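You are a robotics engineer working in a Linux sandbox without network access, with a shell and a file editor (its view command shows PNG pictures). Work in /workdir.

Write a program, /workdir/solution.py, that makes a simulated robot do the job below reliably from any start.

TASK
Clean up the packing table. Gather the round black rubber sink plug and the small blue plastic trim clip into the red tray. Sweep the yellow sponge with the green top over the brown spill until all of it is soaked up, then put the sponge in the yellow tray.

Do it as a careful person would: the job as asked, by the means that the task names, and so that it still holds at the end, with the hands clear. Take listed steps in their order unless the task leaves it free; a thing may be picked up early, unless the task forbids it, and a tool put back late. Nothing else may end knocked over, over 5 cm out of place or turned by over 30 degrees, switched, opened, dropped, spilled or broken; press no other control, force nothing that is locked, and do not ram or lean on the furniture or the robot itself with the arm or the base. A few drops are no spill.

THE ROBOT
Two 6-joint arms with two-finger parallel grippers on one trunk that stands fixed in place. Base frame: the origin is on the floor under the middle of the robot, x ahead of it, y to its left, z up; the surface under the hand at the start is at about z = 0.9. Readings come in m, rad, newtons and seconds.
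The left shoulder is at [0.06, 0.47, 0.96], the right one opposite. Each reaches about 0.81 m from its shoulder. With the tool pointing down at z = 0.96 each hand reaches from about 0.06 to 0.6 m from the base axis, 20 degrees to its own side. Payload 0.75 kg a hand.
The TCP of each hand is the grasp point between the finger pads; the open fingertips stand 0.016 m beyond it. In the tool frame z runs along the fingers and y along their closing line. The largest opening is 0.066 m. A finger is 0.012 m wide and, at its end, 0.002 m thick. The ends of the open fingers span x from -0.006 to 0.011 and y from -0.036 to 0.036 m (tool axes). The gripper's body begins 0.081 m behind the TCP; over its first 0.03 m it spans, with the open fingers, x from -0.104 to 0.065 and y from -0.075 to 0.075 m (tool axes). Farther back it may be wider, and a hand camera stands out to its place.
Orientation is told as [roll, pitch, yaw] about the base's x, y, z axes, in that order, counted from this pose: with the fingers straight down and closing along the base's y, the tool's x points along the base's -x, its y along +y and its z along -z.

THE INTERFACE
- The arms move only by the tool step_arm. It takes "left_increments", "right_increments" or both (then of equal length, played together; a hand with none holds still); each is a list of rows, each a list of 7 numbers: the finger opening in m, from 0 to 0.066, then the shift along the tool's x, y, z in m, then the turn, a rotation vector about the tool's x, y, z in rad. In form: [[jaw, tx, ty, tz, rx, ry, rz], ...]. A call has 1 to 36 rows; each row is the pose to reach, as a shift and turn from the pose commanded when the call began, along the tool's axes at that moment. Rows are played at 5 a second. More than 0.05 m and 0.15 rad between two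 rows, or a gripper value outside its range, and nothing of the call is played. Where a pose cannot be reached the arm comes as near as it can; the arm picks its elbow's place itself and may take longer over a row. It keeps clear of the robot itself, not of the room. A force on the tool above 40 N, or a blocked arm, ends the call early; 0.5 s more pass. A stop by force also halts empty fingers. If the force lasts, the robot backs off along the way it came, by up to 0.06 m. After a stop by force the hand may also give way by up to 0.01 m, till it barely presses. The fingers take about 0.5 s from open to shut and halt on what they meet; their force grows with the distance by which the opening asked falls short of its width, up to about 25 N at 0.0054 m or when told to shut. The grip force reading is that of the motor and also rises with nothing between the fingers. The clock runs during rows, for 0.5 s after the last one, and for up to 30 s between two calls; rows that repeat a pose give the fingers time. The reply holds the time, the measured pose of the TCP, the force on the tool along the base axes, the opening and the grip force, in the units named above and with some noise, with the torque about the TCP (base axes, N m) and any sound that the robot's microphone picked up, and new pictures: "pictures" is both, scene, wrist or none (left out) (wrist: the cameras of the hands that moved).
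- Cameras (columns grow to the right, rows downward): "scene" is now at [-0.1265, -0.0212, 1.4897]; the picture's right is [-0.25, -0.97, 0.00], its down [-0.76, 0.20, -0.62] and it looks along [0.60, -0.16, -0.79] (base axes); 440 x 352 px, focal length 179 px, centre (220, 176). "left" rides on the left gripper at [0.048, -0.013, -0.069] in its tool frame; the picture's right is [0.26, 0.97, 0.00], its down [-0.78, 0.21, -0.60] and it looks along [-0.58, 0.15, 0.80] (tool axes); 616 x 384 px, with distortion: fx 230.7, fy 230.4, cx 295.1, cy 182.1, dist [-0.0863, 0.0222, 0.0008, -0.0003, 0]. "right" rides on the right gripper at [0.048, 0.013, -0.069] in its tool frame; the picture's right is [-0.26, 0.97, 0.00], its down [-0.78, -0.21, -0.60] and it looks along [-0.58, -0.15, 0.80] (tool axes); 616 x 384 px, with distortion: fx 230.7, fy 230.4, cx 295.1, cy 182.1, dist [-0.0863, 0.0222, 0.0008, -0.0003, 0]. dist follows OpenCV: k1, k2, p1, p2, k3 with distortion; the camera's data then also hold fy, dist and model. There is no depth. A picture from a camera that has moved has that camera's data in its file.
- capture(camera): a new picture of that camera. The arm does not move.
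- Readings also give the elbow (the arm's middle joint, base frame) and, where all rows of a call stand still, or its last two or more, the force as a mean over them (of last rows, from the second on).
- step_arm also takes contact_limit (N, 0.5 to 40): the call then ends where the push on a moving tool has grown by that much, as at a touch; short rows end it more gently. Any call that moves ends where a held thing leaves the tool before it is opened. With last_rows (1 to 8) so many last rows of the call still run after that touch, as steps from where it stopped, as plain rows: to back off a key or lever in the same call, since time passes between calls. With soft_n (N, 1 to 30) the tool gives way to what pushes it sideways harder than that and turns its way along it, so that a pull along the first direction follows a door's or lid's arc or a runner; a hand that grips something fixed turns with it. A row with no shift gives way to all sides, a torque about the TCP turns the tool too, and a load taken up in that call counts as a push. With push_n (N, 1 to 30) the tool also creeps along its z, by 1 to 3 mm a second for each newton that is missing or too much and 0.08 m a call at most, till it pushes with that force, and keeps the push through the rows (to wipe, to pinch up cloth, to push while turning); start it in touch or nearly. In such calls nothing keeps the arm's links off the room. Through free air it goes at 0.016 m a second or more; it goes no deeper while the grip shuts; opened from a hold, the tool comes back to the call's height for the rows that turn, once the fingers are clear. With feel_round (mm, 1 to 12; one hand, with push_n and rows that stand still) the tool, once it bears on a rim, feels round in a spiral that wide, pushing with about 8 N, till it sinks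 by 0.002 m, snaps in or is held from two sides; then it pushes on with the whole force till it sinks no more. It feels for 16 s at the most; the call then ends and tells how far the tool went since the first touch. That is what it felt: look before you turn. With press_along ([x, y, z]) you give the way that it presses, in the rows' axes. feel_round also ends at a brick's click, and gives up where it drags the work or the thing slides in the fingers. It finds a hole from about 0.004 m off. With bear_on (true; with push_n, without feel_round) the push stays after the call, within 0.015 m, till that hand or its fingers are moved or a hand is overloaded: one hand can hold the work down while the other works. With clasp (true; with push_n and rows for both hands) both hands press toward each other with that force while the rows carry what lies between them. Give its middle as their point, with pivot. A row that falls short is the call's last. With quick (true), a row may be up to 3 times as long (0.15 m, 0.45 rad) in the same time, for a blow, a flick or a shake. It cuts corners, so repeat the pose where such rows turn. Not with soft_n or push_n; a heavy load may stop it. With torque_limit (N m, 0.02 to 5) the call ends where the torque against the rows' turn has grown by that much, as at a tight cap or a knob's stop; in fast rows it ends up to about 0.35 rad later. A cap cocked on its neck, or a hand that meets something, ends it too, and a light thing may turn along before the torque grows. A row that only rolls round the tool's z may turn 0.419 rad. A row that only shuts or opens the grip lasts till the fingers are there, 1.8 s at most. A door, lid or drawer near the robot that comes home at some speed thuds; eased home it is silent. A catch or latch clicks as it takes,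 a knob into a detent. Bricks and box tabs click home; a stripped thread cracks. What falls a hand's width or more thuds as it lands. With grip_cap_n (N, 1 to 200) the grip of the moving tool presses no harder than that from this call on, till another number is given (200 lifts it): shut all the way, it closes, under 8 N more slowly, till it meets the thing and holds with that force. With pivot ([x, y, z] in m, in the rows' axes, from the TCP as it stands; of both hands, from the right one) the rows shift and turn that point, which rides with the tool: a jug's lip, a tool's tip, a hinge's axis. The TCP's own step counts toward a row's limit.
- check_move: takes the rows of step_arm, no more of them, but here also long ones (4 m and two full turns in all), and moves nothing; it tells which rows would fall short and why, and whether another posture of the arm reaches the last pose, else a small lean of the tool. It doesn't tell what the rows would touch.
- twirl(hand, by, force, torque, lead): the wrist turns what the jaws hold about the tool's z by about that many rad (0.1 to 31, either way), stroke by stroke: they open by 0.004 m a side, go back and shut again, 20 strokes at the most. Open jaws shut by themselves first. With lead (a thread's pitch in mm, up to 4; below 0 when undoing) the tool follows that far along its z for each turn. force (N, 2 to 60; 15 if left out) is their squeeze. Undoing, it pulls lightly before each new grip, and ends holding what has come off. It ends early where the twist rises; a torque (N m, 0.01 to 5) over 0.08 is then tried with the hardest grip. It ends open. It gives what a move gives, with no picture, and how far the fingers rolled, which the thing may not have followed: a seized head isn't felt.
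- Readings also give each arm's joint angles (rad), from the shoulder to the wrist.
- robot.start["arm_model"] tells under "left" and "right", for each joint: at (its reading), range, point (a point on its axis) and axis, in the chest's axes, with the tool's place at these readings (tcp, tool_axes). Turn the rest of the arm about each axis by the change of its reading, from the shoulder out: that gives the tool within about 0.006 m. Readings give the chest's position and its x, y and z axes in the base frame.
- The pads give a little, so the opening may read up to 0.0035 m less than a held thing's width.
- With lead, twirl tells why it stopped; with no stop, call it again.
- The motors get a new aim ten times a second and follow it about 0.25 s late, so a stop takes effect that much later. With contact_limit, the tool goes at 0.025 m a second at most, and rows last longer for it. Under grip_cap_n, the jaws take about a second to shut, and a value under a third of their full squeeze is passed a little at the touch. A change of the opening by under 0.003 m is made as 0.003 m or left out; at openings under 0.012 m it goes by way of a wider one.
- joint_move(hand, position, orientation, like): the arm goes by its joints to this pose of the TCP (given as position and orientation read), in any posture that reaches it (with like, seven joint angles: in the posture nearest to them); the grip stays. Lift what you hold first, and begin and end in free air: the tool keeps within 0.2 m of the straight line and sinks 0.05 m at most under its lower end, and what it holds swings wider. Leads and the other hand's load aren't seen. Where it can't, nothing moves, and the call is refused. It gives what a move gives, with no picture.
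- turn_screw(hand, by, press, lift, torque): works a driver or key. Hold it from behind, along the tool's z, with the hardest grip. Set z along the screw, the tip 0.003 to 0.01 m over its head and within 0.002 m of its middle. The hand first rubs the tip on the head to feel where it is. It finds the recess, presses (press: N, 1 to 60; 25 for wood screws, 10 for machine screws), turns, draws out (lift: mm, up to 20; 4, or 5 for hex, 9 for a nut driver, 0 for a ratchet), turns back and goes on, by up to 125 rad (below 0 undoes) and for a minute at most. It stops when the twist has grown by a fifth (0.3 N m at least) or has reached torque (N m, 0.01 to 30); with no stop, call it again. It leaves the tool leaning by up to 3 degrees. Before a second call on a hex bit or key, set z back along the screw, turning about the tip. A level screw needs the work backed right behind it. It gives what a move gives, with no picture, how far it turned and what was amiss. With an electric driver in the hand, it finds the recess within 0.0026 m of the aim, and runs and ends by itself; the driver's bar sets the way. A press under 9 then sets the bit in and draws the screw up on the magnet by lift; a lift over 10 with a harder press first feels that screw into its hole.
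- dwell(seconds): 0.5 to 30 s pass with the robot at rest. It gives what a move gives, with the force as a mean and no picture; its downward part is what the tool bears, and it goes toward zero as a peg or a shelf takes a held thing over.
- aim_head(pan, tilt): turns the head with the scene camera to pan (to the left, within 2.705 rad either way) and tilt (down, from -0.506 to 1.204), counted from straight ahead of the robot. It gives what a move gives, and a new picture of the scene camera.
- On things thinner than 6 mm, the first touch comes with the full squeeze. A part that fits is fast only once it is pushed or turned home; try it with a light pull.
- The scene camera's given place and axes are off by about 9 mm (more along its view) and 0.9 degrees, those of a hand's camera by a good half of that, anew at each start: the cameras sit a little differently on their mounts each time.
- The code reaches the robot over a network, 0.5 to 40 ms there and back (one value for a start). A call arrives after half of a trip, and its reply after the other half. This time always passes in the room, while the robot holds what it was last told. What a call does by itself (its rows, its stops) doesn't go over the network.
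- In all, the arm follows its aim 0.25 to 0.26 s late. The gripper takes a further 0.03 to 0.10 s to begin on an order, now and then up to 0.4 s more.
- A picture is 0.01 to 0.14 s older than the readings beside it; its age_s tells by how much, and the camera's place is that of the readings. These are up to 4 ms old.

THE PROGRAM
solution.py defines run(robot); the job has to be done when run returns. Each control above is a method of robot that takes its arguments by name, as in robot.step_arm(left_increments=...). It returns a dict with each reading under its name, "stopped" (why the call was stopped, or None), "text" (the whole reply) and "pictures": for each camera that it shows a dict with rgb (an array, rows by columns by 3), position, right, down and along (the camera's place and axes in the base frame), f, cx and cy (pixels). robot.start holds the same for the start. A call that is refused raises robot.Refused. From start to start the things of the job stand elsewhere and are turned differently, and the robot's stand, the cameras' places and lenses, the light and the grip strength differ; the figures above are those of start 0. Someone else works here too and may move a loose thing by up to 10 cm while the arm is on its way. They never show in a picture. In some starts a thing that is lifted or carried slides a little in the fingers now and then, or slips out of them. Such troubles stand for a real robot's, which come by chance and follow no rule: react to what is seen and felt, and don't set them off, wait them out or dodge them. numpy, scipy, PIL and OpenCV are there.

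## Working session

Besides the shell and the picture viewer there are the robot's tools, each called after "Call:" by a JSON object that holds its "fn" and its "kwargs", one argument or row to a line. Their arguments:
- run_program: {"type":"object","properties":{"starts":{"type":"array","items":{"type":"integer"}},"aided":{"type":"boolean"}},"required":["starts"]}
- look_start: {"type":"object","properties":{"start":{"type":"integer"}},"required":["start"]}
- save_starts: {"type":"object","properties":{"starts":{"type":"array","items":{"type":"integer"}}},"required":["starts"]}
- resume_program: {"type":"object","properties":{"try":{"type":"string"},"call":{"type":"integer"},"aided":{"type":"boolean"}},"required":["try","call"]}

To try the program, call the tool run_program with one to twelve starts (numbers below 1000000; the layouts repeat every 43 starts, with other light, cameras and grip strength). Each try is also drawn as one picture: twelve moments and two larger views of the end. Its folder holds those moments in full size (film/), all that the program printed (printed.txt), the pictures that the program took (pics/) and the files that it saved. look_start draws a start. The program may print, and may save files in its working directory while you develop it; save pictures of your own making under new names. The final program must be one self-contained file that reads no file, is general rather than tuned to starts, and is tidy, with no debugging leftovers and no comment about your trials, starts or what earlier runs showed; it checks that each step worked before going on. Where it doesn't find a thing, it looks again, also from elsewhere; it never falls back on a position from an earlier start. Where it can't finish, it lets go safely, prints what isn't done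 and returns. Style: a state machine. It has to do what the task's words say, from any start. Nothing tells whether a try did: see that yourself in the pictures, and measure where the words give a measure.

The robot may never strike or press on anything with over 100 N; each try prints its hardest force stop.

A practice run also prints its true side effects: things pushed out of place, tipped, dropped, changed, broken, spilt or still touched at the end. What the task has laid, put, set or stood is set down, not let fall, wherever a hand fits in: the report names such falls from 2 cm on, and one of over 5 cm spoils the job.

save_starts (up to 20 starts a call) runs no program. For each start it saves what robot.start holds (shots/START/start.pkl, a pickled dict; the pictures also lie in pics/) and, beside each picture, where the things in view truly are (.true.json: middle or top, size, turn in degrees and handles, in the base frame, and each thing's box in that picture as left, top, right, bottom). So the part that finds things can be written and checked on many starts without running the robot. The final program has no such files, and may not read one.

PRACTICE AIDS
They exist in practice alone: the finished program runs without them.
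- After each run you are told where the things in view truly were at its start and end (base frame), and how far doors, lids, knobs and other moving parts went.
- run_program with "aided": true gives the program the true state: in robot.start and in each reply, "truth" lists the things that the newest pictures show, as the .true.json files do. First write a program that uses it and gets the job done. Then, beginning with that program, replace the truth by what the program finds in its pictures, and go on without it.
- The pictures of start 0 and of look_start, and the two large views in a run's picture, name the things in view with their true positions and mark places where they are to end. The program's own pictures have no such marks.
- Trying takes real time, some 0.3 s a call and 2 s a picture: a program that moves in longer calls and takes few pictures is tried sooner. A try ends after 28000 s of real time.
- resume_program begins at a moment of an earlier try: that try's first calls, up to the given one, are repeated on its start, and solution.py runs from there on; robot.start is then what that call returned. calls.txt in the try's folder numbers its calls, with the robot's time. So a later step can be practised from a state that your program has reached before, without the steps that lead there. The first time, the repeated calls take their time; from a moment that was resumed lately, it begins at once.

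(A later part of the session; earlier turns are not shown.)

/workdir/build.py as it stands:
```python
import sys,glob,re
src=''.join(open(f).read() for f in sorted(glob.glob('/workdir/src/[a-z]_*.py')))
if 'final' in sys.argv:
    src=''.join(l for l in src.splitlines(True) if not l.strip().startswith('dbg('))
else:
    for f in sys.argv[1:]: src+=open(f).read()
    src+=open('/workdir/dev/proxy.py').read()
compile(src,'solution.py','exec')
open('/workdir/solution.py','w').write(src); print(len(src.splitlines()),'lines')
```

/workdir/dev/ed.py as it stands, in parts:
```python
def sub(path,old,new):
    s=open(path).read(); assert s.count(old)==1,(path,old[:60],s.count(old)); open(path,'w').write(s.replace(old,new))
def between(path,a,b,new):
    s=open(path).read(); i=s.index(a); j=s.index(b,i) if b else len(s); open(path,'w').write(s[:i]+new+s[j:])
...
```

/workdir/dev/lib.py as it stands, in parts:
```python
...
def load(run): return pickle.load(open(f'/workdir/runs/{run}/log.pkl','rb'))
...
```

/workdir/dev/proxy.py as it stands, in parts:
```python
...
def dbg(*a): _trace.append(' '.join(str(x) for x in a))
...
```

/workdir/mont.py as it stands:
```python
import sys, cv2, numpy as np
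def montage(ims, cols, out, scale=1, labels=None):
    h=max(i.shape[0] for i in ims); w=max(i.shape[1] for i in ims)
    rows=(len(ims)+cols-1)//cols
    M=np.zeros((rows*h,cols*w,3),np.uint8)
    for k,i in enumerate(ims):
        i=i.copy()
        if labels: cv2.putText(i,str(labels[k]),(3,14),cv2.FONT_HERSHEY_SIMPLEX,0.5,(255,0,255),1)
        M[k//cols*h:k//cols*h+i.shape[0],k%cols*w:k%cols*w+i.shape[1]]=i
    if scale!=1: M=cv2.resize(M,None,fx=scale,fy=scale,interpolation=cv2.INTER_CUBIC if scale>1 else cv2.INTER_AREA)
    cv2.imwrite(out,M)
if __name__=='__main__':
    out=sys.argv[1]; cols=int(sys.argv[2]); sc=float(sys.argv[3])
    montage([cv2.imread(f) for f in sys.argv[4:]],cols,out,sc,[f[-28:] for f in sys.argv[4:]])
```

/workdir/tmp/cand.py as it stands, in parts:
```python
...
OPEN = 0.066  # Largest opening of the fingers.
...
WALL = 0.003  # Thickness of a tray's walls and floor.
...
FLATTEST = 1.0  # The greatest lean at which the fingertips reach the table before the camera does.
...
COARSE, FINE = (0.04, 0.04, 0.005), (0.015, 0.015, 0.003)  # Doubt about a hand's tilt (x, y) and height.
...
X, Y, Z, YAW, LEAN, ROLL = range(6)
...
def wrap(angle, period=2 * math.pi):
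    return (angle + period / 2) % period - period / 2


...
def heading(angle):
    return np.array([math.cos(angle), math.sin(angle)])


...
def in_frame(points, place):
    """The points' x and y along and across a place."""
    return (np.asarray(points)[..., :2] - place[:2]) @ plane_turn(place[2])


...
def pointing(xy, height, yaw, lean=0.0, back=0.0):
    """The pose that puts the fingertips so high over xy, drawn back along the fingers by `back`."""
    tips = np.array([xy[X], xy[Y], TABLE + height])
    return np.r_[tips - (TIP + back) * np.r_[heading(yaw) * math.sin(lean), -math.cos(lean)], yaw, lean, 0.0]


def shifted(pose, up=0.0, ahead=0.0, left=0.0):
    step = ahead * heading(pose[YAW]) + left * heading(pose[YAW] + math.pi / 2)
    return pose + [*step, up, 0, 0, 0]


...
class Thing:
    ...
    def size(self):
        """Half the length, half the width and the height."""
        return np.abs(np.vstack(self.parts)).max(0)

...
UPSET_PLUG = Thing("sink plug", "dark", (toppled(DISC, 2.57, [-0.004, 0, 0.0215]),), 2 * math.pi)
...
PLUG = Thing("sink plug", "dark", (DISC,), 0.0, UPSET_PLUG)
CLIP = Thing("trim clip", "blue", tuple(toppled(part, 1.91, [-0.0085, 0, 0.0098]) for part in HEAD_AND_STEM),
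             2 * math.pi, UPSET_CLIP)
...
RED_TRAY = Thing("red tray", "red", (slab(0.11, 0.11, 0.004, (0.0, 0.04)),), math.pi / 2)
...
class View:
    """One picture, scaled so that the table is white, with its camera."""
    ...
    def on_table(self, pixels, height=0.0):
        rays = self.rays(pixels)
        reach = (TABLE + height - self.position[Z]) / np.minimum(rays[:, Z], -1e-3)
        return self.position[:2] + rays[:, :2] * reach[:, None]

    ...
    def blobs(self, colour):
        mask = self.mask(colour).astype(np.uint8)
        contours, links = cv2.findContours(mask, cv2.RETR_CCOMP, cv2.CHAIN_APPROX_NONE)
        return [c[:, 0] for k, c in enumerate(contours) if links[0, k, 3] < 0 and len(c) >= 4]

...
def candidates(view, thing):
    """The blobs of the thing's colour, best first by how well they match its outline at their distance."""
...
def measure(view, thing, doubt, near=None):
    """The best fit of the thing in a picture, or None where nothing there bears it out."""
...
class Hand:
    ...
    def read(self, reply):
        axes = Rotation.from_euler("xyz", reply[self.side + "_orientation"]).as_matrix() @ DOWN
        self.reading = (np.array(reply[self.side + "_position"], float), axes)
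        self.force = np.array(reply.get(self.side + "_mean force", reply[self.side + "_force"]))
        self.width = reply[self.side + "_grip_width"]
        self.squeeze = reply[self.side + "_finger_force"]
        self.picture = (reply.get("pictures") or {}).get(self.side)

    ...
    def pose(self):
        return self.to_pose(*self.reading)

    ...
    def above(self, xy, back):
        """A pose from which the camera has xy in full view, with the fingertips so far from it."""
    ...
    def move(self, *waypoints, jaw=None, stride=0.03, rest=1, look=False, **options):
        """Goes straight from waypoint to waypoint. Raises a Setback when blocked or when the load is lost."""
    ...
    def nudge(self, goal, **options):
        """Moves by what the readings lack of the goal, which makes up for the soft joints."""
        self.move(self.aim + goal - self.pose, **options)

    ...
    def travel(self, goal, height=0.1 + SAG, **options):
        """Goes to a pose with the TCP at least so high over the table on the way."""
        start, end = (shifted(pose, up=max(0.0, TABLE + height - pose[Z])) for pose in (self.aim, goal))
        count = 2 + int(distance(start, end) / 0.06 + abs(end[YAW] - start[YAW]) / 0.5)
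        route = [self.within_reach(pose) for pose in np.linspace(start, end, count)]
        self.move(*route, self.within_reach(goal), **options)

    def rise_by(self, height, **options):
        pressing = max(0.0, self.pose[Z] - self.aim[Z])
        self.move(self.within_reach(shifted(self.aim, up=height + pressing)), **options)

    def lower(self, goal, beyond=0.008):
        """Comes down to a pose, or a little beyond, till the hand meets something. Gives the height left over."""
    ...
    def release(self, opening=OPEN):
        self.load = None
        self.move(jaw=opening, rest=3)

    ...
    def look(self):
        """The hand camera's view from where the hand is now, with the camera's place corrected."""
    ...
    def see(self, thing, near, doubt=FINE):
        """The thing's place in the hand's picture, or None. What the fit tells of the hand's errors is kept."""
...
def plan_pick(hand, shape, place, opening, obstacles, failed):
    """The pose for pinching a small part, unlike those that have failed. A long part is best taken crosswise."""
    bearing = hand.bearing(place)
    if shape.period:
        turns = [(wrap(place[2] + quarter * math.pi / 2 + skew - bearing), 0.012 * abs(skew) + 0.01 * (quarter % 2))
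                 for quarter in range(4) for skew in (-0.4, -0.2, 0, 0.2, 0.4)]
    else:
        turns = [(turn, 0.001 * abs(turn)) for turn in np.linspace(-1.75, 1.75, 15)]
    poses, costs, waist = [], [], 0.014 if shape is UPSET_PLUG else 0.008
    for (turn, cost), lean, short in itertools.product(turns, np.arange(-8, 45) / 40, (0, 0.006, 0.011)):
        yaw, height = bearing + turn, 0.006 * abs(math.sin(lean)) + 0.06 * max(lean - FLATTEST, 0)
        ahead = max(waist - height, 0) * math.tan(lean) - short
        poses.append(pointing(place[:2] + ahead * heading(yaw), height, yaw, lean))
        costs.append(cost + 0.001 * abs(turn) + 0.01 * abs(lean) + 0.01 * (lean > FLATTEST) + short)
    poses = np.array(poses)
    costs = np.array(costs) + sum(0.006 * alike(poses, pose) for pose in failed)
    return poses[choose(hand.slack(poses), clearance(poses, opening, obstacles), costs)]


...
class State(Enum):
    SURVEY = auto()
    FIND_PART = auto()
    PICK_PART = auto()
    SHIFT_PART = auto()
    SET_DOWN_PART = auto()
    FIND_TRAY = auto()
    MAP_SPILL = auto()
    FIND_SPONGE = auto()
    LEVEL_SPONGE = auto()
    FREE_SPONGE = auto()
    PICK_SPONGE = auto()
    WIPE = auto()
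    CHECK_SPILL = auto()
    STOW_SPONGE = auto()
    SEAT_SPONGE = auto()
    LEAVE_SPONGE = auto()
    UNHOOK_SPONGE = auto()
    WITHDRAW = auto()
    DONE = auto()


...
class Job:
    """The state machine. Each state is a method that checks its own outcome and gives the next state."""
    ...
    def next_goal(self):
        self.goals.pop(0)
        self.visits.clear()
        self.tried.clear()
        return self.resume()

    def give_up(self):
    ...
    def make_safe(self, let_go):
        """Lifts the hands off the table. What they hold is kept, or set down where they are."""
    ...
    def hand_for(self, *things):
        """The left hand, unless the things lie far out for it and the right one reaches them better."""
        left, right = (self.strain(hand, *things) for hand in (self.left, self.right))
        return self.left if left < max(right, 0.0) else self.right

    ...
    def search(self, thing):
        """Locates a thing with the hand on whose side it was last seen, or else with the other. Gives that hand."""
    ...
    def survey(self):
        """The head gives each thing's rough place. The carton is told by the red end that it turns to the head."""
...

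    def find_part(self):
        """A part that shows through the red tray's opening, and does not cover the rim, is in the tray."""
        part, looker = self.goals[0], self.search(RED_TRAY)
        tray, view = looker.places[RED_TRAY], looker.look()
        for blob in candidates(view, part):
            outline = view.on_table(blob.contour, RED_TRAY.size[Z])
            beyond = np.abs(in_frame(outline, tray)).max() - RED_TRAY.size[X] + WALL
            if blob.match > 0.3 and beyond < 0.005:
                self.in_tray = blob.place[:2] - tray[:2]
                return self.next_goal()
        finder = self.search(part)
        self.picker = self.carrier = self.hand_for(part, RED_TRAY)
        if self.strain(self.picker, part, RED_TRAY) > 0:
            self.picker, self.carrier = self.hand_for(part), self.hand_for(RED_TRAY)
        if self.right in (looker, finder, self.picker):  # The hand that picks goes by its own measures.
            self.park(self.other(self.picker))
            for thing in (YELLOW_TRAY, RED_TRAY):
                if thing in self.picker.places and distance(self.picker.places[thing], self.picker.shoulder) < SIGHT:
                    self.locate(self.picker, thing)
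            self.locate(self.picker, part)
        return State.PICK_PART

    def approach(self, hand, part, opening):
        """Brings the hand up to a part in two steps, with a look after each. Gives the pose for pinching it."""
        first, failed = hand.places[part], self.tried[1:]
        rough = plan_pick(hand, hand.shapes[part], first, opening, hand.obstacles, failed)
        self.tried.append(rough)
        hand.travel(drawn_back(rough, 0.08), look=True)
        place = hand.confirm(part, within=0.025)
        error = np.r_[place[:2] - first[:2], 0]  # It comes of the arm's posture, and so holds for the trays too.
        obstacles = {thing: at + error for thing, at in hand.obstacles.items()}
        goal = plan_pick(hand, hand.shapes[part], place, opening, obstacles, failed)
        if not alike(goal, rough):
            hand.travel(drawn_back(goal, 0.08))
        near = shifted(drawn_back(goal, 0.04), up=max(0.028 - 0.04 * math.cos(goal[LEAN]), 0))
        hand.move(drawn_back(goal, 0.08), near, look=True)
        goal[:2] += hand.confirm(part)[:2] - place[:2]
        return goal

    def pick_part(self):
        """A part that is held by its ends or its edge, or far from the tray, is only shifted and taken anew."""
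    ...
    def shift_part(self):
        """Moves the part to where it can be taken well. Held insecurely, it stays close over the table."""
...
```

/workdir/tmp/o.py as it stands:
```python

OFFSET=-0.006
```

```bash
cd /workdir && cat > dev/exp25.py <<'E'

OFF=[0.0]
_pp=plan_pick
def plan_pick(hand,shape,place,*a):
    if shape is CLIP: place=place+[*(OFF[0]*heading(place[2])),0]
    return _pp(hand,shape,place,*a)
def _run(self):
    self.goals=[CLIP]; self.survey()
    offs=list(OFFS)
    k0=int(abs(self.robot.start['left_position'][0])*1e4)%len(offs)
    offs=offs[k0:]+offs[:k0]
    out=[]
    for off in offs:
        OFF[0]=off/1000
        hand=self.left
        try:
            if self.find_part() is not State.PICK_PART: break
            st=self.pick_part()
            if st is State.SHIFT_PART:
                self.shift_part(); out.append(f'{off}:endwise'); continue
        except Setback as e:
            out.append(f'{off}:'+('miss' if 'missed' in str(e) else 'SLIP0' if 'slipped' in str(e) else 'setback')); self.make_safe(False); continue
        w0=hand.width; t0=self.robot.log[-1][2]['t']; ws=[]
        tag='%d%s%s'%(off,'U' if hand.shapes[CLIP] is not CLIP else 'f' if abs(wrap(self.grip[YAW]-hand.places[CLIP][2]))<1 else 'b','' if w0>0.015 else 's')
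        try:
            g=self.grip.copy()
            for d in ([0.03,0.0,0.025,-0.7,0,0],[0,0.0,0.03,0.3,0.1,0],[0.03,0.02,0.025,-0.4,0,0],[0,0,0.025,0,0,0]):
                hand.travel(g+d,height=0.04); ws.append(round((hand.width-w0)*1000,1))
            hand.nudge(shifted(g,up=0.02)); hand.lower(g,beyond=0.0)
            hand.places[CLIP]=hand.tips*[1,1,0]
            hand.release(hand.width+0.012); hand.rise_by(0.08); hand.move(jaw=OPEN)
            out.append(f'{tag}:ok'+(f'({min(ws)})' if min(ws)<-0.8 else ''))
        except Setback as e:
            out.append(f'{tag}:SLIP' if 'slipped' in str(e) else f'{tag}:stop'); self.make_safe(False)
    print(' '.join(out))
Job.run=_run
E
echo "
OFFS=[-18,2,-15,0,-12,-3,-9,-6]" > tmp/o.py; python3 build.py dev/exp25.py tmp/o.py
```

```text
1653 lines
```

Call:
{"fn": "run_program", "kwargs": {
  "starts": [222,258,240,333,395,416,720,225,219,220]
}}

```text
start 222: the program ran to its end; ended at 313 s after 190 calls; force stops 0; side effects: none; picture: runs/093_start222/film.png
truly, at the start (base frame, m): trim clip middle [0.378, 0.203, 0.909], turned 28.0 degrees; parts tray middle [0.472, 0.055, 0.92], turned 0.0 degrees; sink plug middle [0.526, 0.167, 0.91], turned -20.0 degrees; sponge middle [0.349, -0.264, 0.916]; parts tray middle [0.597, -0.155, 0.915], turned 10.0 degrees; brake pad box middle [0.38, -0.45, 0.937], turned -86.0 degrees
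truly, at the end (base frame, m): trim clip middle [0.428, 0.215, 0.908], turned -55.0 degrees; parts tray middle [0.472, 0.055, 0.92], turned 0.0 degrees; sink plug middle [0.526, 0.167, 0.91], turned -20.0 degrees; sponge middle [0.349, -0.264, 0.916]; parts tray middle [0.597, -0.155, 0.915], turned 10.0 degrees; brake pad box middle [0.38, -0.45, 0.937], turned -86.0 degrees; fuel filter box middle [0.38, -0.63, 0.97], turned -98.0 degrees; marker pen middle [0.801, 0.164, 0.909], turned 55.0 degrees
-9f:ok(-2.9) -6f:ok -18:miss 2f:ok -15:miss 0f:ok -12:miss -3f:ok

start 258: the program ran to its end; ended at 332 s after 189 calls; force stops 0; side effects: none; picture: runs/093_start258/film.png
truly, at the start (base frame, m): trim clip middle [0.487, 0.243, 0.909], turned -3.0 degrees; parts tray middle [0.317, 0.02, 0.92], turned 177.0 degrees; sink plug middle [0.507, 0.098, 0.91], turned 132.0 degrees; sponge middle [0.404, -0.312, 0.916]; parts tray middle [0.637, -0.13, 0.915], turned -99.0 degrees; brake pad box middle [0.38, -0.45, 0.937], turned -86.0 degrees
truly, at the end (base frame, m): trim clip middle [0.509, 0.246, 0.909], turned -19.0 degrees; parts tray middle [0.317, 0.02, 0.92], turned 177.0 degrees; sink plug middle [0.507, 0.098, 0.91], turned 132.0 degrees; sponge middle [0.404, -0.312, 0.916]; parts tray middle [0.637, -0.13, 0.915], turned -99.0 degrees; brake pad box middle [0.38, -0.45, 0.937], turned -86.0 degrees; fuel filter box middle [0.38, -0.63, 0.97], turned -98.0 degrees; marker pen middle [0.801, 0.164, 0.909], turned 55.0 degrees; pen middle [0.94, 0.214, 0.905], turned 95.0 degrees
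-18:miss 2f:ok -15:miss 0f:ok -12:miss -3f:ok -9f:ok -6f:ok

start 240: the program ran to its end; ended at 309 s after 179 calls; force stops 0; side effects: none; picture: runs/093_start240/film.png
truly, at the start (base frame, m): trim clip middle [0.534, 0.175, 0.909], turned 143.0 degrees; parts tray middle [0.404, 0.092, 0.92], turned -123.0 degrees; sink plug middle [0.494, 0.27, 0.91], turned -140.0 degrees; sponge middle [0.374, -0.249, 0.916]; parts tray middle [0.552, -0.193, 0.915], turned -170.0 degrees; brake pad box middle [0.43, -0.4, 0.937], turned -86.0 degrees
truly, at the end (base frame, m): trim clip middle [0.518, 0.202, 0.909], turned 147.0 degrees; parts tray middle [0.404, 0.092, 0.92], turned -123.0 degrees; sink plug middle [0.494, 0.27, 0.91], turned -140.0 degrees; sponge middle [0.374, -0.249, 0.916]; parts tray middle [0.552, -0.193, 0.915], turned -170.0 degrees; fuel filter box middle [0.43, -0.58, 0.97], turned -98.0 degrees; brake pad box middle [0.43, -0.4, 0.937], turned -86.0 degrees; marker pen middle [0.851, 0.214, 0.909], turned 55.0 degrees; parts tray middle [0.42, -0.8, 0.93], turned -90.0 degrees
-18:miss 2b:ok -15:miss 0b:ok -12:miss -3b:ok -9b:SLIP -6b:ok

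start 333: the program ran to its end; ended at 345 s after 197 calls; force stops 0; side effects: none; picture: runs/093_start333/film.png
truly, at the start (base frame, m): trim clip middle [0.357, 0.131, 0.909], turned -132.0 degrees; parts tray middle [0.488, -0.023, 0.92], turned -179.0 degrees; sink plug middle [0.584, 0.175, 0.91], turned 58.0 degrees; sponge middle [0.358, -0.223, 0.916]; parts tray middle [0.66, -0.186, 0.915], turned 0.0 degrees; brake pad box middle [0.38, -0.45, 0.937], turned -86.0 degrees
truly, at the end (base frame, m): trim clip middle [0.389, 0.153, 0.908], turned -143.0 degrees; parts tray middle [0.488, -0.023, 0.92], turned -179.0 degrees; sink plug middle [0.584, 0.175, 0.91], turned 58.0 degrees; sponge middle [0.358, -0.223, 0.916]; parts tray middle [0.66, -0.186, 0.915], turned 0.0 degrees; brake pad box middle [0.38, -0.45, 0.937], turned -86.0 degrees; fuel filter box middle [0.38, -0.63, 0.97], turned -98.0 degrees; marker pen middle [0.801, 0.164, 0.909], turned 55.0 degrees
-15f:ok 0f:SLIP -12f:ok -3f:ok -9f:SLIP -6b:ok -18:miss 2b:ok

start 395: the program ran to its end; ended at 332 s after 186 calls; force stops 0; side effects: none; picture: runs/093_start395/film.png
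truly, at the start (base frame, m): trim clip middle [0.497, 0.209, 0.909], turned 7.0 degrees; parts tray middle [0.476, 0.081, 0.92], turned -38.0 degrees; sink plug middle [0.665, 0.185, 0.91], turned 162.0 degrees; sponge middle [0.413, -0.248, 0.916]; parts tray middle [0.596, -0.099, 0.915], turned -81.0 degrees; brake pad box middle [0.43, -0.4, 0.937], turned -86.0 degrees
truly, at the end (base frame, m): trim clip middle [0.514, 0.187, 0.908], turned -134.0 degrees; parts tray middle [0.476, 0.081, 0.92], turned -38.0 degrees; sink plug middle [0.665, 0.185, 0.91], turned 162.0 degrees; sponge middle [0.413, -0.248, 0.916]; parts tray middle [0.596, -0.099, 0.915], turned -81.0 degrees; fuel filter box middle [0.43, -0.58, 0.97], turned -98.0 degrees; brake pad box middle [0.43, -0.4, 0.937], turned -86.0 degrees; marker pen middle [0.851, 0.214, 0.909], turned 55.0 degrees; parts tray middle [0.42, -0.8, 0.93], turned -90.0 degrees
-15:miss 0f:ok(-2.2) -12f:SLIP -3b:ok -9b:ok -6b:ok -18:miss 2b:ok

start 416: the program ran to its end; ended at 322 s after 178 calls; force stops 0; side effects: none; picture: runs/093_start416/film.png
truly, at the start (base frame, m): trim clip middle [0.384, 0.239, 0.909], turned 73.0 degrees; parts tray middle [0.41, 0.031, 0.92], turned 170.0 degrees; sink plug middle [0.562, 0.122, 0.91], turned 87.0 degrees; sponge middle [0.411, -0.287, 0.916]; parts tray middle [0.6, -0.174, 0.915], turned -83.0 degrees; brake pad box middle [0.38, -0.45, 0.937], turned -86.0 degrees
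truly, at the end (base frame, m): trim clip middle [0.42, 0.238, 0.908], turned -151.0 degrees; parts tray middle [0.41, 0.031, 0.92], turned 170.0 degrees; sink plug middle [0.562, 0.122, 0.91], turned 87.0 degrees; sponge middle [0.411, -0.287, 0.916]; parts tray middle [0.6, -0.174, 0.915], turned -83.0 degrees; brake pad box middle [0.38, -0.45, 0.937], turned -86.0 degrees; fuel filter box middle [0.38, -0.63, 0.97], turned -98.0 degrees; marker pen middle [0.801, 0.164, 0.909], turned 55.0 degrees
-9b:ok -6b:ok -18:miss 2b:ok -15:miss 0b:SLIP -12f:SLIP -3b:ok(-2.9)

start 720: the program ran to its end; ended at 360 s after 200 calls; force stops 0; side effects: none; picture: runs/093_start720/film.png
truly, at the start (base frame, m): trim clip middle [0.357, 0.131, 0.909], turned -132.0 degrees; parts tray middle [0.488, -0.023, 0.92], turned -179.0 degrees; sink plug middle [0.584, 0.175, 0.91], turned 58.0 degrees; sponge middle [0.358, -0.223, 0.916]; parts tray middle [0.66, -0.186, 0.915], turned 0.0 degrees; brake pad box middle [0.38, -0.45, 0.937], turned -86.0 degrees
truly, at the end (base frame, m): trim clip middle [0.344, 0.137, 0.909], turned -148.0 degrees; parts tray middle [0.488, -0.023, 0.92], turned -179.0 degrees; sink plug middle [0.584, 0.175, 0.91], turned 58.0 degrees; sponge middle [0.358, -0.223, 0.916]; parts tray middle [0.66, -0.186, 0.915], turned 0.0 degrees; brake pad box middle [0.38, -0.45, 0.937], turned -86.0 degrees; fuel filter box middle [0.38, -0.63, 0.97], turned -98.0 degrees
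-3f:ok -9f:ok -6f:ok -18:miss 2f:ok -15:miss 0b:ok -12b:ok

start 225: the program ran to its end; ended at 270 s after 157 calls; force stops 0; side effects: none; picture: runs/093_start225/film.png
truly, at the start (base frame, m): parts tray middle [0.449, 0.218, 0.92], turned 36.0 degrees; sink plug middle [0.631, 0.24, 0.91], turned -68.0 degrees; sponge middle [0.409, -0.198, 0.916]; parts tray middle [0.568, -0.135, 0.915], turned -38.0 degrees; brake pad box middle [0.43, -0.35, 0.937], turned -86.0 degrees
truly, at the end (base frame, m): trim clip middle [0.416, 0.331, 0.909], turned -143.0 degrees; parts tray middle [0.449, 0.218, 0.92], turned 36.0 degrees; sink plug middle [0.631, 0.24, 0.91], turned -68.0 degrees; sponge middle [0.409, -0.198, 0.916]; parts tray middle [0.568, -0.135, 0.915], turned -38.0 degrees; fuel filter box middle [0.43, -0.53, 0.97], turned -98.0 degrees; brake pad box middle [0.43, -0.35, 0.937], turned -86.0 degrees; parts tray middle [0.42, -0.75, 0.93], turned -90.0 degrees; marker pen middle [0.851, 0.264, 0.909], turned 55.0 degrees
-18:miss 2b:ok -15:miss 0b:ok -12b:ok -3:setback -9bs:SLIP -6b:ok

start 219: the program ran to its end; ended at 333 s after 181 calls; force stops 0; side effects: none; picture: runs/093_start219/film.png
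truly, at the start (base frame, m): trim clip middle [0.366, 0.077, 0.909], turned -149.0 degrees; parts tray middle [0.538, -0.014, 0.92], turned 8.0 degrees; sink plug middle [0.579, 0.187, 0.91], turned 46.0 degrees; sponge middle [0.353, -0.273, 0.916]; parts tray middle [0.619, -0.206, 0.915], turned -33.0 degrees; brake pad box middle [0.43, -0.45, 0.937], turned -86.0 degrees
truly, at the end (base frame, m): trim clip middle [0.447, 0.095, 0.909], turned -161.0 degrees; parts tray middle [0.538, -0.014, 0.92], turned 8.0 degrees; sink plug middle [0.579, 0.187, 0.91], turned 46.0 degrees; sponge middle [0.353, -0.273, 0.916]; parts tray middle [0.619, -0.206, 0.915], turned -33.0 degrees; brake pad box middle [0.43, -0.45, 0.937], turned -86.0 degrees; fuel filter box middle [0.43, -0.63, 0.97], turned -98.0 degrees; marker pen middle [0.851, 0.164, 0.909], turned 55.0 degrees; oil filter box middle [0.497, 0.136, 0.532], turned -92.0 degrees
-6b:ok -18:setback 2b:ok -15:miss 0b:ok -12b:ok -3b:ok -9b:ok

start 220: the program ran to its end; ended at 305 s after 184 calls; force stops 0; side effects: none; picture: runs/093_start220/film.png
truly, at the start (base frame, m): trim clip middle [0.381, 0.169, 0.909], turned -91.0 degrees; parts tray middle [0.427, 0.074, 0.92], turned -103.0 degrees; sink plug middle [0.463, 0.301, 0.91], turned -143.0 degrees; sponge middle [0.302, -0.181, 0.916]; parts tray middle [0.505, -0.204, 0.915], turned -43.0 degrees; brake pad box middle [0.38, -0.4, 0.937], turned -86.0 degrees
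truly, at the end (base frame, m): trim clip middle [0.374, 0.14, 0.909], turned 148.0 degrees; parts tray middle [0.453, 0.056, 0.92], turned -114.0 degrees; sink plug middle [0.463, 0.301, 0.91], turned -143.0 degrees; sponge middle [0.302, -0.181, 0.916]; parts tray middle [0.505, -0.204, 0.915], turned -43.0 degrees; fuel filter box middle [0.38, -0.58, 0.97], turned -98.0 degrees; brake pad box middle [0.38, -0.4, 0.937], turned -86.0 degrees; parts tray middle [0.37, -0.8, 0.93], turned -90.0 degrees; marker pen middle [0.801, 0.214, 0.909], turned 55.0 degrees
-12:miss -3b:ok -9b:ok -6b:ok -18:miss 2b:ok -15:miss 0b:ok
```

```bash
cd /workdir && python3 - <<'E'
import re,glob
for d in sorted(glob.glob('runs/093_*')):
    L=open(d+'/trace.txt').read().splitlines()
    tags=open(d+'/printed.txt').read().split()
    ws=[(re.search(r' w=([\d.]+)',l)[1]) for l in L if "'grip_cap_n': 15" in l]
    tags=[t for t in tags if 'setback' not in t]
    print(d[-3:],' '.join(f'{t}={w[3:]}' for t,w in zip(tags,ws)))
    for i,l in enumerate(L):
        if 'held thing' in l or (' w=0.0 ' in l and 'cap' not in l and 'cap' not in L[i-1]): print('     ',L[i-1][:110]);print('     ',l[:170])
E
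```

```text
219 -6b:ok=211 2b:ok=187 -15:miss= 0b:ok=204 -12b:ok=204 -3b:ok=214 -9b:ok=214
220 -12:miss= -3b:ok=202 -9b:ok=21 -6b:ok=21 -18:miss= 2b:ok=193 -15:miss= 0b:ok=207
222 -9f:ok(-2.9)=211 -6f:ok=211 -18:miss= 2f:ok=161 -15:miss=002 0f:ok=192 -12:miss= -3f:ok=211
225 -18:miss= 2b:ok=198 -15:miss= 0b:ok=208 -12b:ok=211 -9bs:SLIP=121 -6b:ok=211
        #126 l t=220.0 n=2 p=[0.4329, 0.3368, 0.9158] o=[-0.051, -0.429, -0.243] F=[0.2, -1.0, -5.8] w=0.0118 ff=11.
        #127 l t=221.7 n=9 p=[0.441, 0.3356, 0.933] o=[-0.07, -0.442, -0.445] F=[0.0, 1.4, -1.6] w=0.0006 ff=0.0 pic  stopped in row 3 (left hand): the held thing left the tool
240 -18:miss= 2b:ok=181 -15:miss= 0b:ok=198 -12:miss= -3b:ok=211 -9b:SLIP=21 -6b:ok=21
        #149 l t=259.3 n=2 p=[0.5465, 0.1923, 0.9444] o=[-0.04, -0.073, 0.227] F=[-19.7, 11.9, -5.0] w=0.0214 ff=4.0
        #150 l t=260.8 n=3 p=[0.5475, 0.1916, 0.9359] o=[-0.035, -0.084, 0.223] F=[0.71, 0.35, 2.45] w=0.0 ff=7.2 pic  stopped in row 3 (left hand): the held thing left the too
258 -18:miss= 2f:ok=177 -15:miss=003 0f:ok=194 -12:miss= -3f:ok=214 -9f:ok=211 -6f:ok=194
          lowered, off [ 0.0012 -0.0003  0.0044  0.0032  0.0069 -0.0054]
        #58 l t=108.9 n=3 p=[0.477, 0.2492, 0.9165] o=[0.014, 0.002, -0.058] F=[-2.35, 3.22, 9.37] w=0.0003 ff=0.1 pic {'grip_cap_n': 15} stopped in row 3 (left hand): the held
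333 -15f:ok=205 0f:SLIP=195 -12f:ok=214 -3f:ok=211 -9f:SLIP=214 -6b:ok=201 -18:miss= 2b:ok=189
        #46 l t=88.4 n=9 p=[0.3815, 0.1268, 0.9474] o=[0.066, -0.071, -2.951] F=[-13.82, 12.83, -3.51] w=0.0198 ff=4
        #47 l t=92.0 n=12 p=[0.353, 0.1261, 0.9389] o=[-0.051, -0.19, -1.946] F=[9.57, -8.5, -2.28] w=0.0 ff=25.9 pic  stopped in row 12 (left hand): the held thing left the to
        #121 l t=216.0 n=12 p=[0.3779, 0.1374, 0.9385] o=[-0.072, -0.154, -1.452] F=[15.36, -12.77, 0.21] w=0.0217 f
        #122 l t=218.5 n=12 p=[0.3905, 0.1487, 0.9501] o=[-0.026, -0.138, -1.836] F=[2.0, -0.7, 0.6] w=0.0 ff=16.2 pic  stopped in row 6 (left hand): the held thing left the to
395 -15:miss= 0f:ok(-2.2)=202 -12f:SLIP=211 -3b:ok=205 -9b:ok=211 -6b:ok=209 -18:miss= 2b:ok=189
        #62 l t=111.7 n=12 p=[0.4978, 0.2126, 0.9232] o=[0.094, 0.012, 0.286] F=[23.28, -13.88, 1.26] w=0.0218 ff=4.
        #63 l t=114.2 n=11 p=[0.5199, 0.227, 0.9362] o=[0.086, 0.089, -0.274] F=[8.9, -4.0, 2.2] w=0.0 ff=2.4 pic  stopped in row 8 (left hand): the held thing left the tool; t
416 -9b:ok=212 -6b:ok=212 -18:miss= 2b:ok=183 -15:miss= 0b:SLIP=209 -12f:SLIP=2 -3b:ok(-2.9)=212
        #128 l t=232.7 n=12 p=[0.3951, 0.228, 0.9364] o=[0.042, -0.063, -1.421] F=[14.56, -9.91, -0.1] w=0.0209 ff=2
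        #129 l t=235.8 n=12 p=[0.4179, 0.2437, 0.9428] o=[0.038, 0.033, -2.021] F=[0.8, 1.5, -0.8] w=0.0 ff=5.6 pic  stopped in row 9 (left hand): the held thing left the tool;
        #148 l t=270.7 n=12 p=[0.4268, 0.2725, 0.9431] o=[0.007, -0.054, -0.661] F=[-14.36, 6.55, -3.41] w=0.0206 ff
        #149 l t=273.3 n=7 p=[0.3992, 0.2537, 0.9335] o=[-0.005, -0.028, -0.262] F=[11.04, -6.69, -1.87] w=0.0 ff=11.6 pic  stopped in row 7 (left hand): the held thing left th
720 -3f:ok=213 -9f:ok=213 -6f:ok=213 -18:miss= 2f:ok=181 -15:miss= 0b:ok=203 -12b:ok=213
```

```bash
cd /workdir && cat dev/lib.py | head -40; ls runs/090_start720/pics | grep png | sed -n 14,40p | tr '\n' ' '; python3 - <<'E'
from PIL import Image
o=Image.new('RGB',(1200,600))
for i,n in enumerate(['080_left','081_left']):
    im=Image.open(f'/workdir/runs/090_start720/pics/{n}.png').convert('RGB').crop((200,0,400,200)).resize((600,600),Image.NEAREST); o.paste(im,(600*i,0))
o.save('/workdir/tmp/b.png')
E
```

```text
import sys,pickle,glob; sys.path.insert(0,'/workdir')
for f in sorted(glob.glob('/workdir/src/[a-z]_*.py')): exec(compile(open(f).read(),f,'exec'))
from mont import montage
np.set_printoptions(precision=4,suppress=True,linewidth=200)
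def dbg(*a): pass
class Fake:
    def __init__(s,log): s.start=log[0][2]
def load(run): return pickle.load(open(f'/workdir/runs/{run}/log.pkl','rb'))
def true(r,thing):
    for t in r.get('truth',[]):
        if t['name']==thing.name or (t['name']=='parts tray' and 'tray' in thing.name and abs(t['size'][0]-2*thing.size[0])<0.003):
            return np.r_[t['centre'][:2],np.radians(t.get('yaw',0))]
S=(0,1,2,4,5,6,7,8,9,10,11,12)
def overlay(pic,v,th,f,half=110,z=2):
    b=min(candidates(v,th)[:3],key=lambda b:distance(b.place,f.place)); u,w=b.contour.mean(0).astype(int)
    im=np.ascontiguousarray(np.pad(pic['rgb'],((half,half),(half,half),(0,0)))[w:w+2*half,u:u+2*half,::-1]); im=cv2.resize(im,None,fx=z,fy=z,interpolation=cv2.INTER_CUBIC)
    for part in th.placed(f.place):
        sil=v.silhouette(part,f.error); px=cv2.projectPoints(np.c_[sil,np.ones(len(sil))],np.zeros(3),np.zeros(3),v.lens,v.dist)[0][:,0]
        cv2.polylines(im,[np.round(((px-[u-half,w-half])+0.5)*z-0.5).astype(np.int32)],True,(0,0,255),1)
    for e in v.edge(b.contour,len(th.parts)==1): cv2.circle(im,tuple(np.round((e-[u-half,w-half]+0.5)*z-0.5).astype(int)),0,(255,0,0))
    return im
043_left.png 044_left.png 046_left.png 047_left.png 061_left.png 080_left.png 081_left.png 083_left.png 084_left.png 085_left.png 087_left.png 088_left.png 089_left.png 091_left.png 092_left.png 093_left.png 095_left.png 098_right.png 099_right.png 102_left.png 103_left.png 104_left.png 106_left.png 107_left.png 108_left.png 109_left.png 111_left.png 
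```

View /workdir/tmp/b.png

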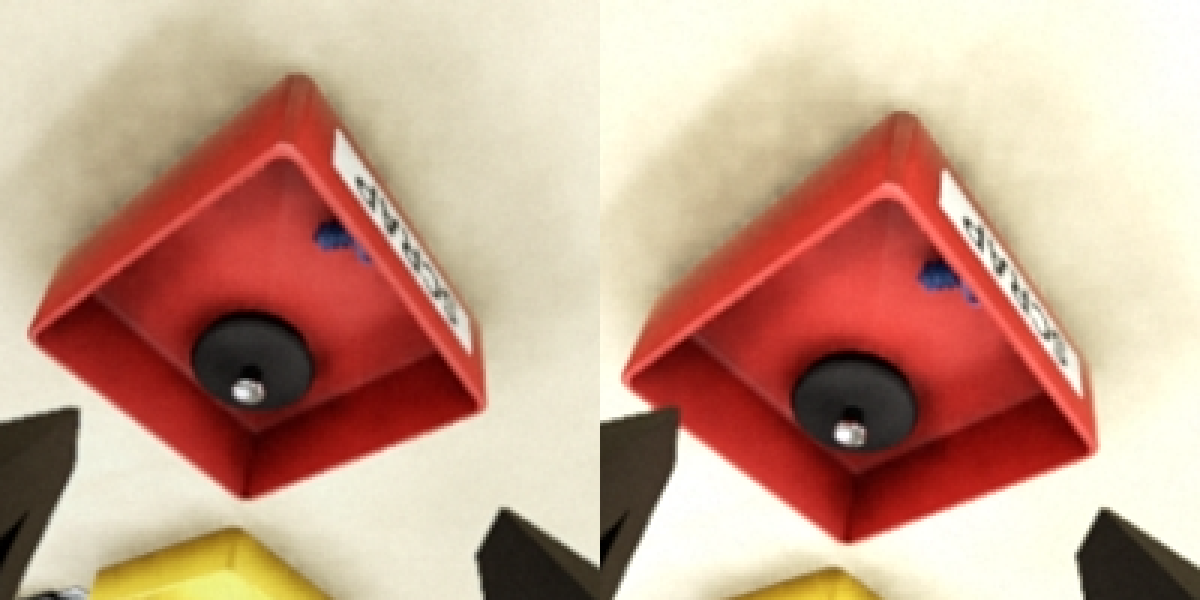

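```bash
cd /workdir && cat dev/pics.py | head -30; cat dev/ed.py; python3 - <<'E'
exec(open('/workdir/dev/lib.py').read())
import json
from PIL import Image
for n in ['080_left','081_left','102_left']:
    p=json.load(open(f'runs/090_start720/pics/{n}.json')); p['rgb']=np.array(Image.open(f'runs/090_start720/pics/{n}.png').convert('RGB'))
    v=View(p); print(n,[(b.place,round(b.match,2),len(b.contour)) for b in candidates(v,CLIP)], [len(c) for c in v.blobs('blue')])
    f=measure(v,RED_TRAY,COARSE); print(f and (f.place,f.error))
E
```

```text
import sys,pickle,cv2,numpy as np; sys.path.insert(0,'/workdir')
from mont import montage
run=sys.argv[1]; cols=int(sys.argv[2]); sc=float(sys.argv[3]); log=pickle.load(open(f'/workdir/runs/{run}/log.pkl','rb'))
idx=[]
for a in sys.argv[4:]:
    if '-' in a: lo,hi=a.split('-'); idx+=range(int(lo),min(int(hi)+1,len(log)))
    else: idx.append(int(a))
ims=[];lab=[]
for i in idx:
    for c,p in (log[i][2].get('pictures') or {}).items(): ims.append(np.ascontiguousarray(p['rgb'][...,::-1])); lab.append(f'{i} {c}')
montage(ims,cols,'/workdir/tmp/a.png',sc,lab); print(lab)
def sub(path,old,new):
    s=open(path).read(); assert s.count(old)==1,(path,old[:60],s.count(old)); open(path,'w').write(s.replace(old,new))
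def between(path,a,b,new):
    s=open(path).read(); i=s.index(a); j=s.index(b,i) if b else len(s); open(path,'w').write(s[:i]+new+s[j:])
A='/workdir/src/a_geometry.py'; J='/workdir/src/e_job.py'; P='/workdir/src/d_planning.py'; B='/workdir/src/b_seeing.py'; C='/workdir/src/c_arm.py'
080_left [(array([ 0.4814, -0.0004,  3.4907]), 0.13, 20)] [22, 21, 24, 7, 73, 24, 45, 60, 203, 158, 421, 62, 110, 20]
(array([ 0.5075, -0.021 ,  1.6392]), array([ 0.0674, -0.0667,  0.0003]))
081_left [(array([0.4814, 0.0013, 3.4907]), 0.14, 21)] [24, 8, 75, 9, 5, 24, 22, 43, 54, 157, 349, 191, 21, 111, 21]
(array([ 0.5072, -0.0208,  0.0715]), array([ 0.0677, -0.0641,  0.0013]))
102_left [(array([ 0.4802, -0.002 ,  1.2217]), 0.11, 17)] [9, 8, 24, 10, 72, 17, 49, 59, 221, 162, 439, 88, 103, 17]
(array([ 0.5075, -0.022 ,  0.067 ]), array([ 0.0655, -0.0662,  0.0004]))
```

```bash
cd /workdir && cp -r src tmp/src_v6 && python3 - <<'E'
exec(open('/workdir/dev/ed.py').read())
sub(J,'''    FIND_PART = auto()
''','''    FIND_PART = auto()
    PEER_INTO_TRAY = auto()
''')
between(J,'    def find_part(self):','        self.picker = self.carrier = self.hand_for(part, RED_TRAY)','''    def gathered(self, hand, match):
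        """A part that shows through the red tray's opening, and does not cover the rim, is in the tray."""
        part, tray, view = self.goals[0], hand.places[RED_TRAY], hand.look()
        for blob in candidates(view, part):
            outline = view.on_table(blob.contour, RED_TRAY.size[Z])
            beyond = np.abs(in_frame(outline, tray)).max() - RED_TRAY.size[X] + WALL
            dbg('    in tray?', part.name, blob.place, round(blob.match, 2), 'beyond %.4f' % beyond)
            if blob.match > match and beyond < 0.005:
                self.in_tray = blob.place[:2] - tray[:2]
                return True
        return False

    def find_part(self):
        part, looker = self.goals[0], self.search(RED_TRAY)
        if self.gathered(looker, match=0.3):
            return self.next_goal()
        try:
            finder = self.search(part)
        except Setback as setback:
            print(f"FIND_PART: {setback}")
            return State.PEER_INTO_TRAY
''')
sub(J,'''    def approach(self, hand, part, opening):''','''    def peer_into_tray(self):
        """A part that is nowhere else may lie behind the red tray's near wall, so the camera goes round the tray."""
        hand = self.search(RED_TRAY)
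        tray = hand.places[RED_TRAY]
        over = hand.above(tray, 0.13)
        for turn in (0.0, -2.4, 2.4):
            hand.travel(shifted(np.r_[over[:YAW], over[YAW] + turn, 0, 0], ahead=-0.008 * abs(turn)), look=True)
            if hand.see(RED_TRAY, tray, COARSE) is not None and self.gathered(hand, match=0.1):
                return self.next_goal()
        return State.FIND_PART if self.visits[State.PEER_INTO_TRAY] < 3 else self.give_up()

    def approach(self, hand, part, opening):''')
sub(P,'''    poses, costs, waist = [], [], 0.014 if shape is UPSET_PLUG else 0.008
    for (turn, cost), lean, short in itertools.product(turns, np.arange(-8, 45) / 40, (0, 0.006, 0.011)):
        yaw, height = bearing + turn, 0.006 * abs(math.sin(lean)) + 0.06 * max(lean - FLATTEST, 0)
        ahead = max(waist - height, 0) * math.tan(lean) - short
        poses.append(pointing(place[:2] + ahead * heading(yaw), height, yaw, lean))
        costs.append(cost + 0.001 * abs(turn) + 0.01 * abs(lean) + 0.01 * (lean > FLATTEST) + short)
''','''    poses, costs, waist = [], [], 0.014 if shape is UPSET_PLUG else 0.008
    widest = -0.006 if shape is CLIP else 0.0  # The pads close on the clip's head, so that is to be in their middle.
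    for (turn, cost), lean, short in itertools.product(turns, np.arange(-8, 45) / 40, (0, 0.25, 0.47)):
        yaw, height = bearing + turn, 0.006 * abs(math.sin(lean)) + 0.06 * max(lean - FLATTEST, 0)
        ahead = widest * math.cos(place[2] - yaw) + max(waist - height, 0) * math.tan(lean) - short * shape.size[Y]
        poses.append(pointing(place[:2] + ahead * heading(yaw), height, yaw, lean))
        costs.append(cost + 0.001 * abs(turn) + 0.01 * abs(lean) + 0.01 * (lean > FLATTEST) + 0.0235 * short)
''')
E
cat > dev/exp26.py <<'E'

def _run(self):
    self.goals=[CLIP]; self.survey(); self.goals=[PLUG if PL else CLIP]
    g=Job.gathered
    def gg(s,h,match):
        print(g(s,h,match),h.pose.round(2)); return False
    Job.gathered=gg
    print(self.peer_into_tray())
    self.search(RED_TRAY)
Job.run=_run
E
echo "
PL=0" > tmp/o.py; python3 build.py dev/resumed.py dev/exp26.py tmp/o.py; sed -n 76,82p runs/090_start720/calls.txt
```

```text
1656 lines
76 150.2 s step_arm
77 152.2 s step_arm
78 157.2 s step_arm
79 162.0 s step_arm
80 163.7 s step_arm
81 167.0 s step_arm
82 169.3 s step_arm
```

Call:
{"fn": "resume_program", "kwargs": {
  "try": "090_start720",
  "call": 80
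}}

```text
start 720: the program ran to its end; ended at 208 s after 9 calls; force stops 0; side effects: none; picture: runs/094_start720/film.png
truly, at the start (base frame, m): trim clip middle [0.357, 0.131, 0.909], turned -132.0 degrees; parts tray middle [0.488, -0.023, 0.92], turned -179.0 degrees; sink plug middle [0.584, 0.175, 0.91], turned 58.0 degrees; sponge middle [0.358, -0.223, 0.916]; parts tray middle [0.66, -0.186, 0.915], turned 0.0 degrees; brake pad box middle [0.38, -0.45, 0.937], turned -86.0 degrees
truly, at the end (base frame, m): trim clip middle [0.48, 0.02, 0.913], turned -102.0 degrees; parts tray middle [0.492, -0.018, 0.92], turned -178.0 degrees; sink plug middle [0.508, -0.039, 0.914], turned 25.0 degrees; sponge middle [0.358, -0.223, 0.916]; parts tray middle [0.66, -0.186, 0.915], turned 0.0 degrees; brake pad box middle [0.38, -0.45, 0.937], turned -86.0 degrees; fuel filter box middle [0.38, -0.63, 0.97], turned -98.0 degrees; marker pen middle [0.801, 0.164, 0.909], turned 55.0 degrees
truly, parts that move: top packing table drawer slides from 0 (shut) to 336 (open) mm: 0 at the start, 0 to 0 on the way, 0 at the end
True [ 0.45  0.03  1.03 -0.85  0.39  0.01]
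True [ 0.47  0.03  1.02 -3.24 -0.35  0.31]
True [ 0.45  0.01  1.02  1.57 -0.33 -0.28]
State.FIND_PART
```

```bash
cd /workdir && python3 dev/pics.py 094_start720 3 0.7 4-9; grep -E "fit|in tray|#" runs/094_start720/trace.txt | cut -c1-170
```

```text
['4 left', '5 left', '6 left', '8 left', '9 left']
  #1 r t=164.6 n=1 p=[0.2207, -0.4732, 1.1411] o=[0.037, -0.016, 0.496] F=[6.93, -0.61, 4.39] w=0.0659 ff=0.0 pic   
  #2 l t=169.6 n=22 p=[0.2213, 0.4714, 1.1171] o=[-0.014, -0.007, -0.499] F=[9.35, -0.65, 7.04] w=0.0659 ff=0.1 pic   
  #3 aim_head {'pan': 0.0, 'tilt': 0.8}
  #4 l t=175.4 n=21 p=[0.4529, 0.0508, 1.0659] o=[-0.002, -0.438, -0.813] F=[-13.17, 14.36, -7.51] w=0.0659 ff=0.1 pic   
    fit red tray [ 0.4972 -0.02    1.6372] err [ 4.  -3.6] 0.0015 match 0.91 misfit 0.29 shown 0.85 belied 0.07
  #5 l t=177.3 n=5 p=[0.4487, 0.0339, 1.0328] o=[-0.099, -0.398, -0.805] F=[-13.31, 13.19, -4.73] w=0.0659 ff=0.1 pic   
    fit red tray [ 0.4973 -0.0192  1.6425] err [-0.  -0.3] -0.0025 match 0.91 misfit 0.27 shown 0.85 belied 0.07
    in tray? trim clip [0.4851 0.0141 1.3963] 0.16 beyond -0.0003
  #6 l t=185.3 n=36 p=[0.4714, 0.0286, 1.0249] o=[0.379, 0.278, 3.067] F=[12.79, -11.37, 6.03] w=0.0659 ff=0.0 pic   
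    fit red tray [ 0.4922 -0.0166  0.0691] err [-0.4 -0.5] 0.0008 match 0.93 misfit 0.42 shown 0.87 belied 0.02
    in tray? trim clip [0.4788 0.0211 0.6981] 0.46 beyond -0.0021
  #7 l t=193.4 n=36 p=[0.4596, 0.0178, 1.022] o=[-0.095, -0.438, -0.588] F=[10.2, -12.9, 3.6] w=0.0659 ff=0.0 pic   
  #8 l t=200.7 n=34 p=[0.4527, 0.0119, 1.0187] o=[-0.22, 0.398, 1.594] F=[8.67, -8.36, 1.69] w=0.0659 ff=0.1 pic   
    fit red tray [ 0.4919 -0.0117  0.0768] err [0.4 1.2] 0.0001 match 0.93 misfit 0.25 shown 0.85 belied 0.01
    in tray? trim clip [0.4802 0.0294 4.3633] 0.61 beyond -0.0096
  #9 l t=208.1 n=33 p=[0.4373, 0.0469, 1.0523] o=[-0.087, -0.363, -0.808] F=[19.28, -21.44, 7.37] w=0.0659 ff=0.0 pic   
    fit red tray [ 0.4974 -0.0197  0.0676] err [-0.  -0.7] -0.0004 match 0.92 misfit 0.23 shown 0.85 belied 0.07
```

View /workdir/tmp/a.png

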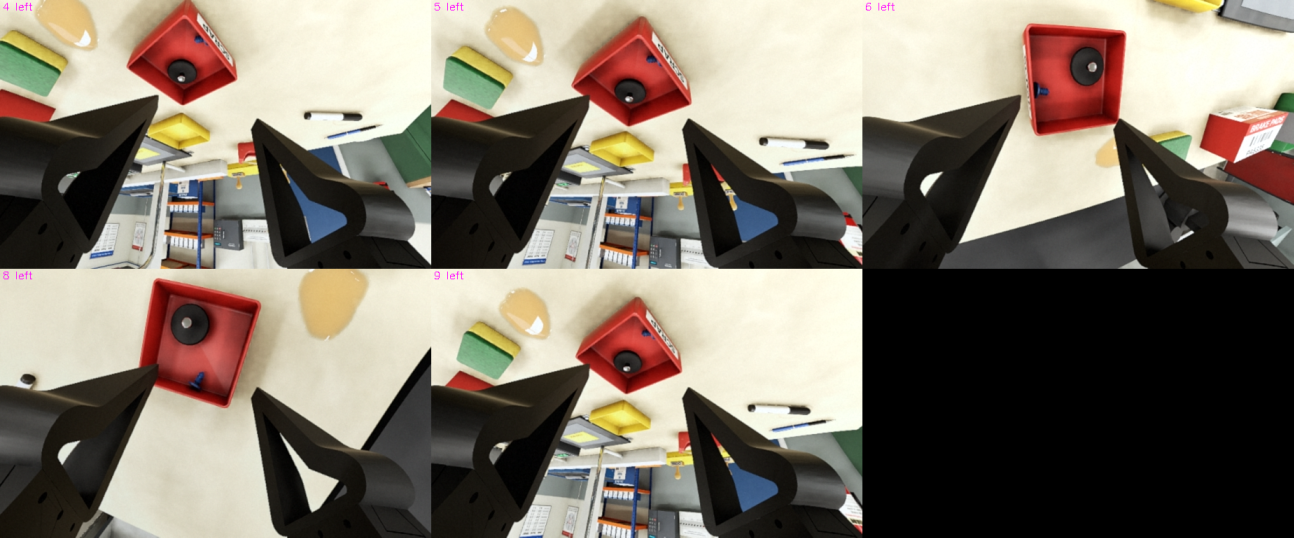

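```bash
cd /workdir && python3 build.py final && python3 dev/lint.py; awk 'length>120' solution.py; cp solution.py tmp/final_v7.py
```

```text
1591 lines
unused top ['run']
Thing unused methods []
View unused methods []
Blob unused methods []
Fit unused methods []
Lie unused methods []
Setback unused methods []
Hand unused methods []
State unused methods []
Job unused methods []
stored never read set()
```

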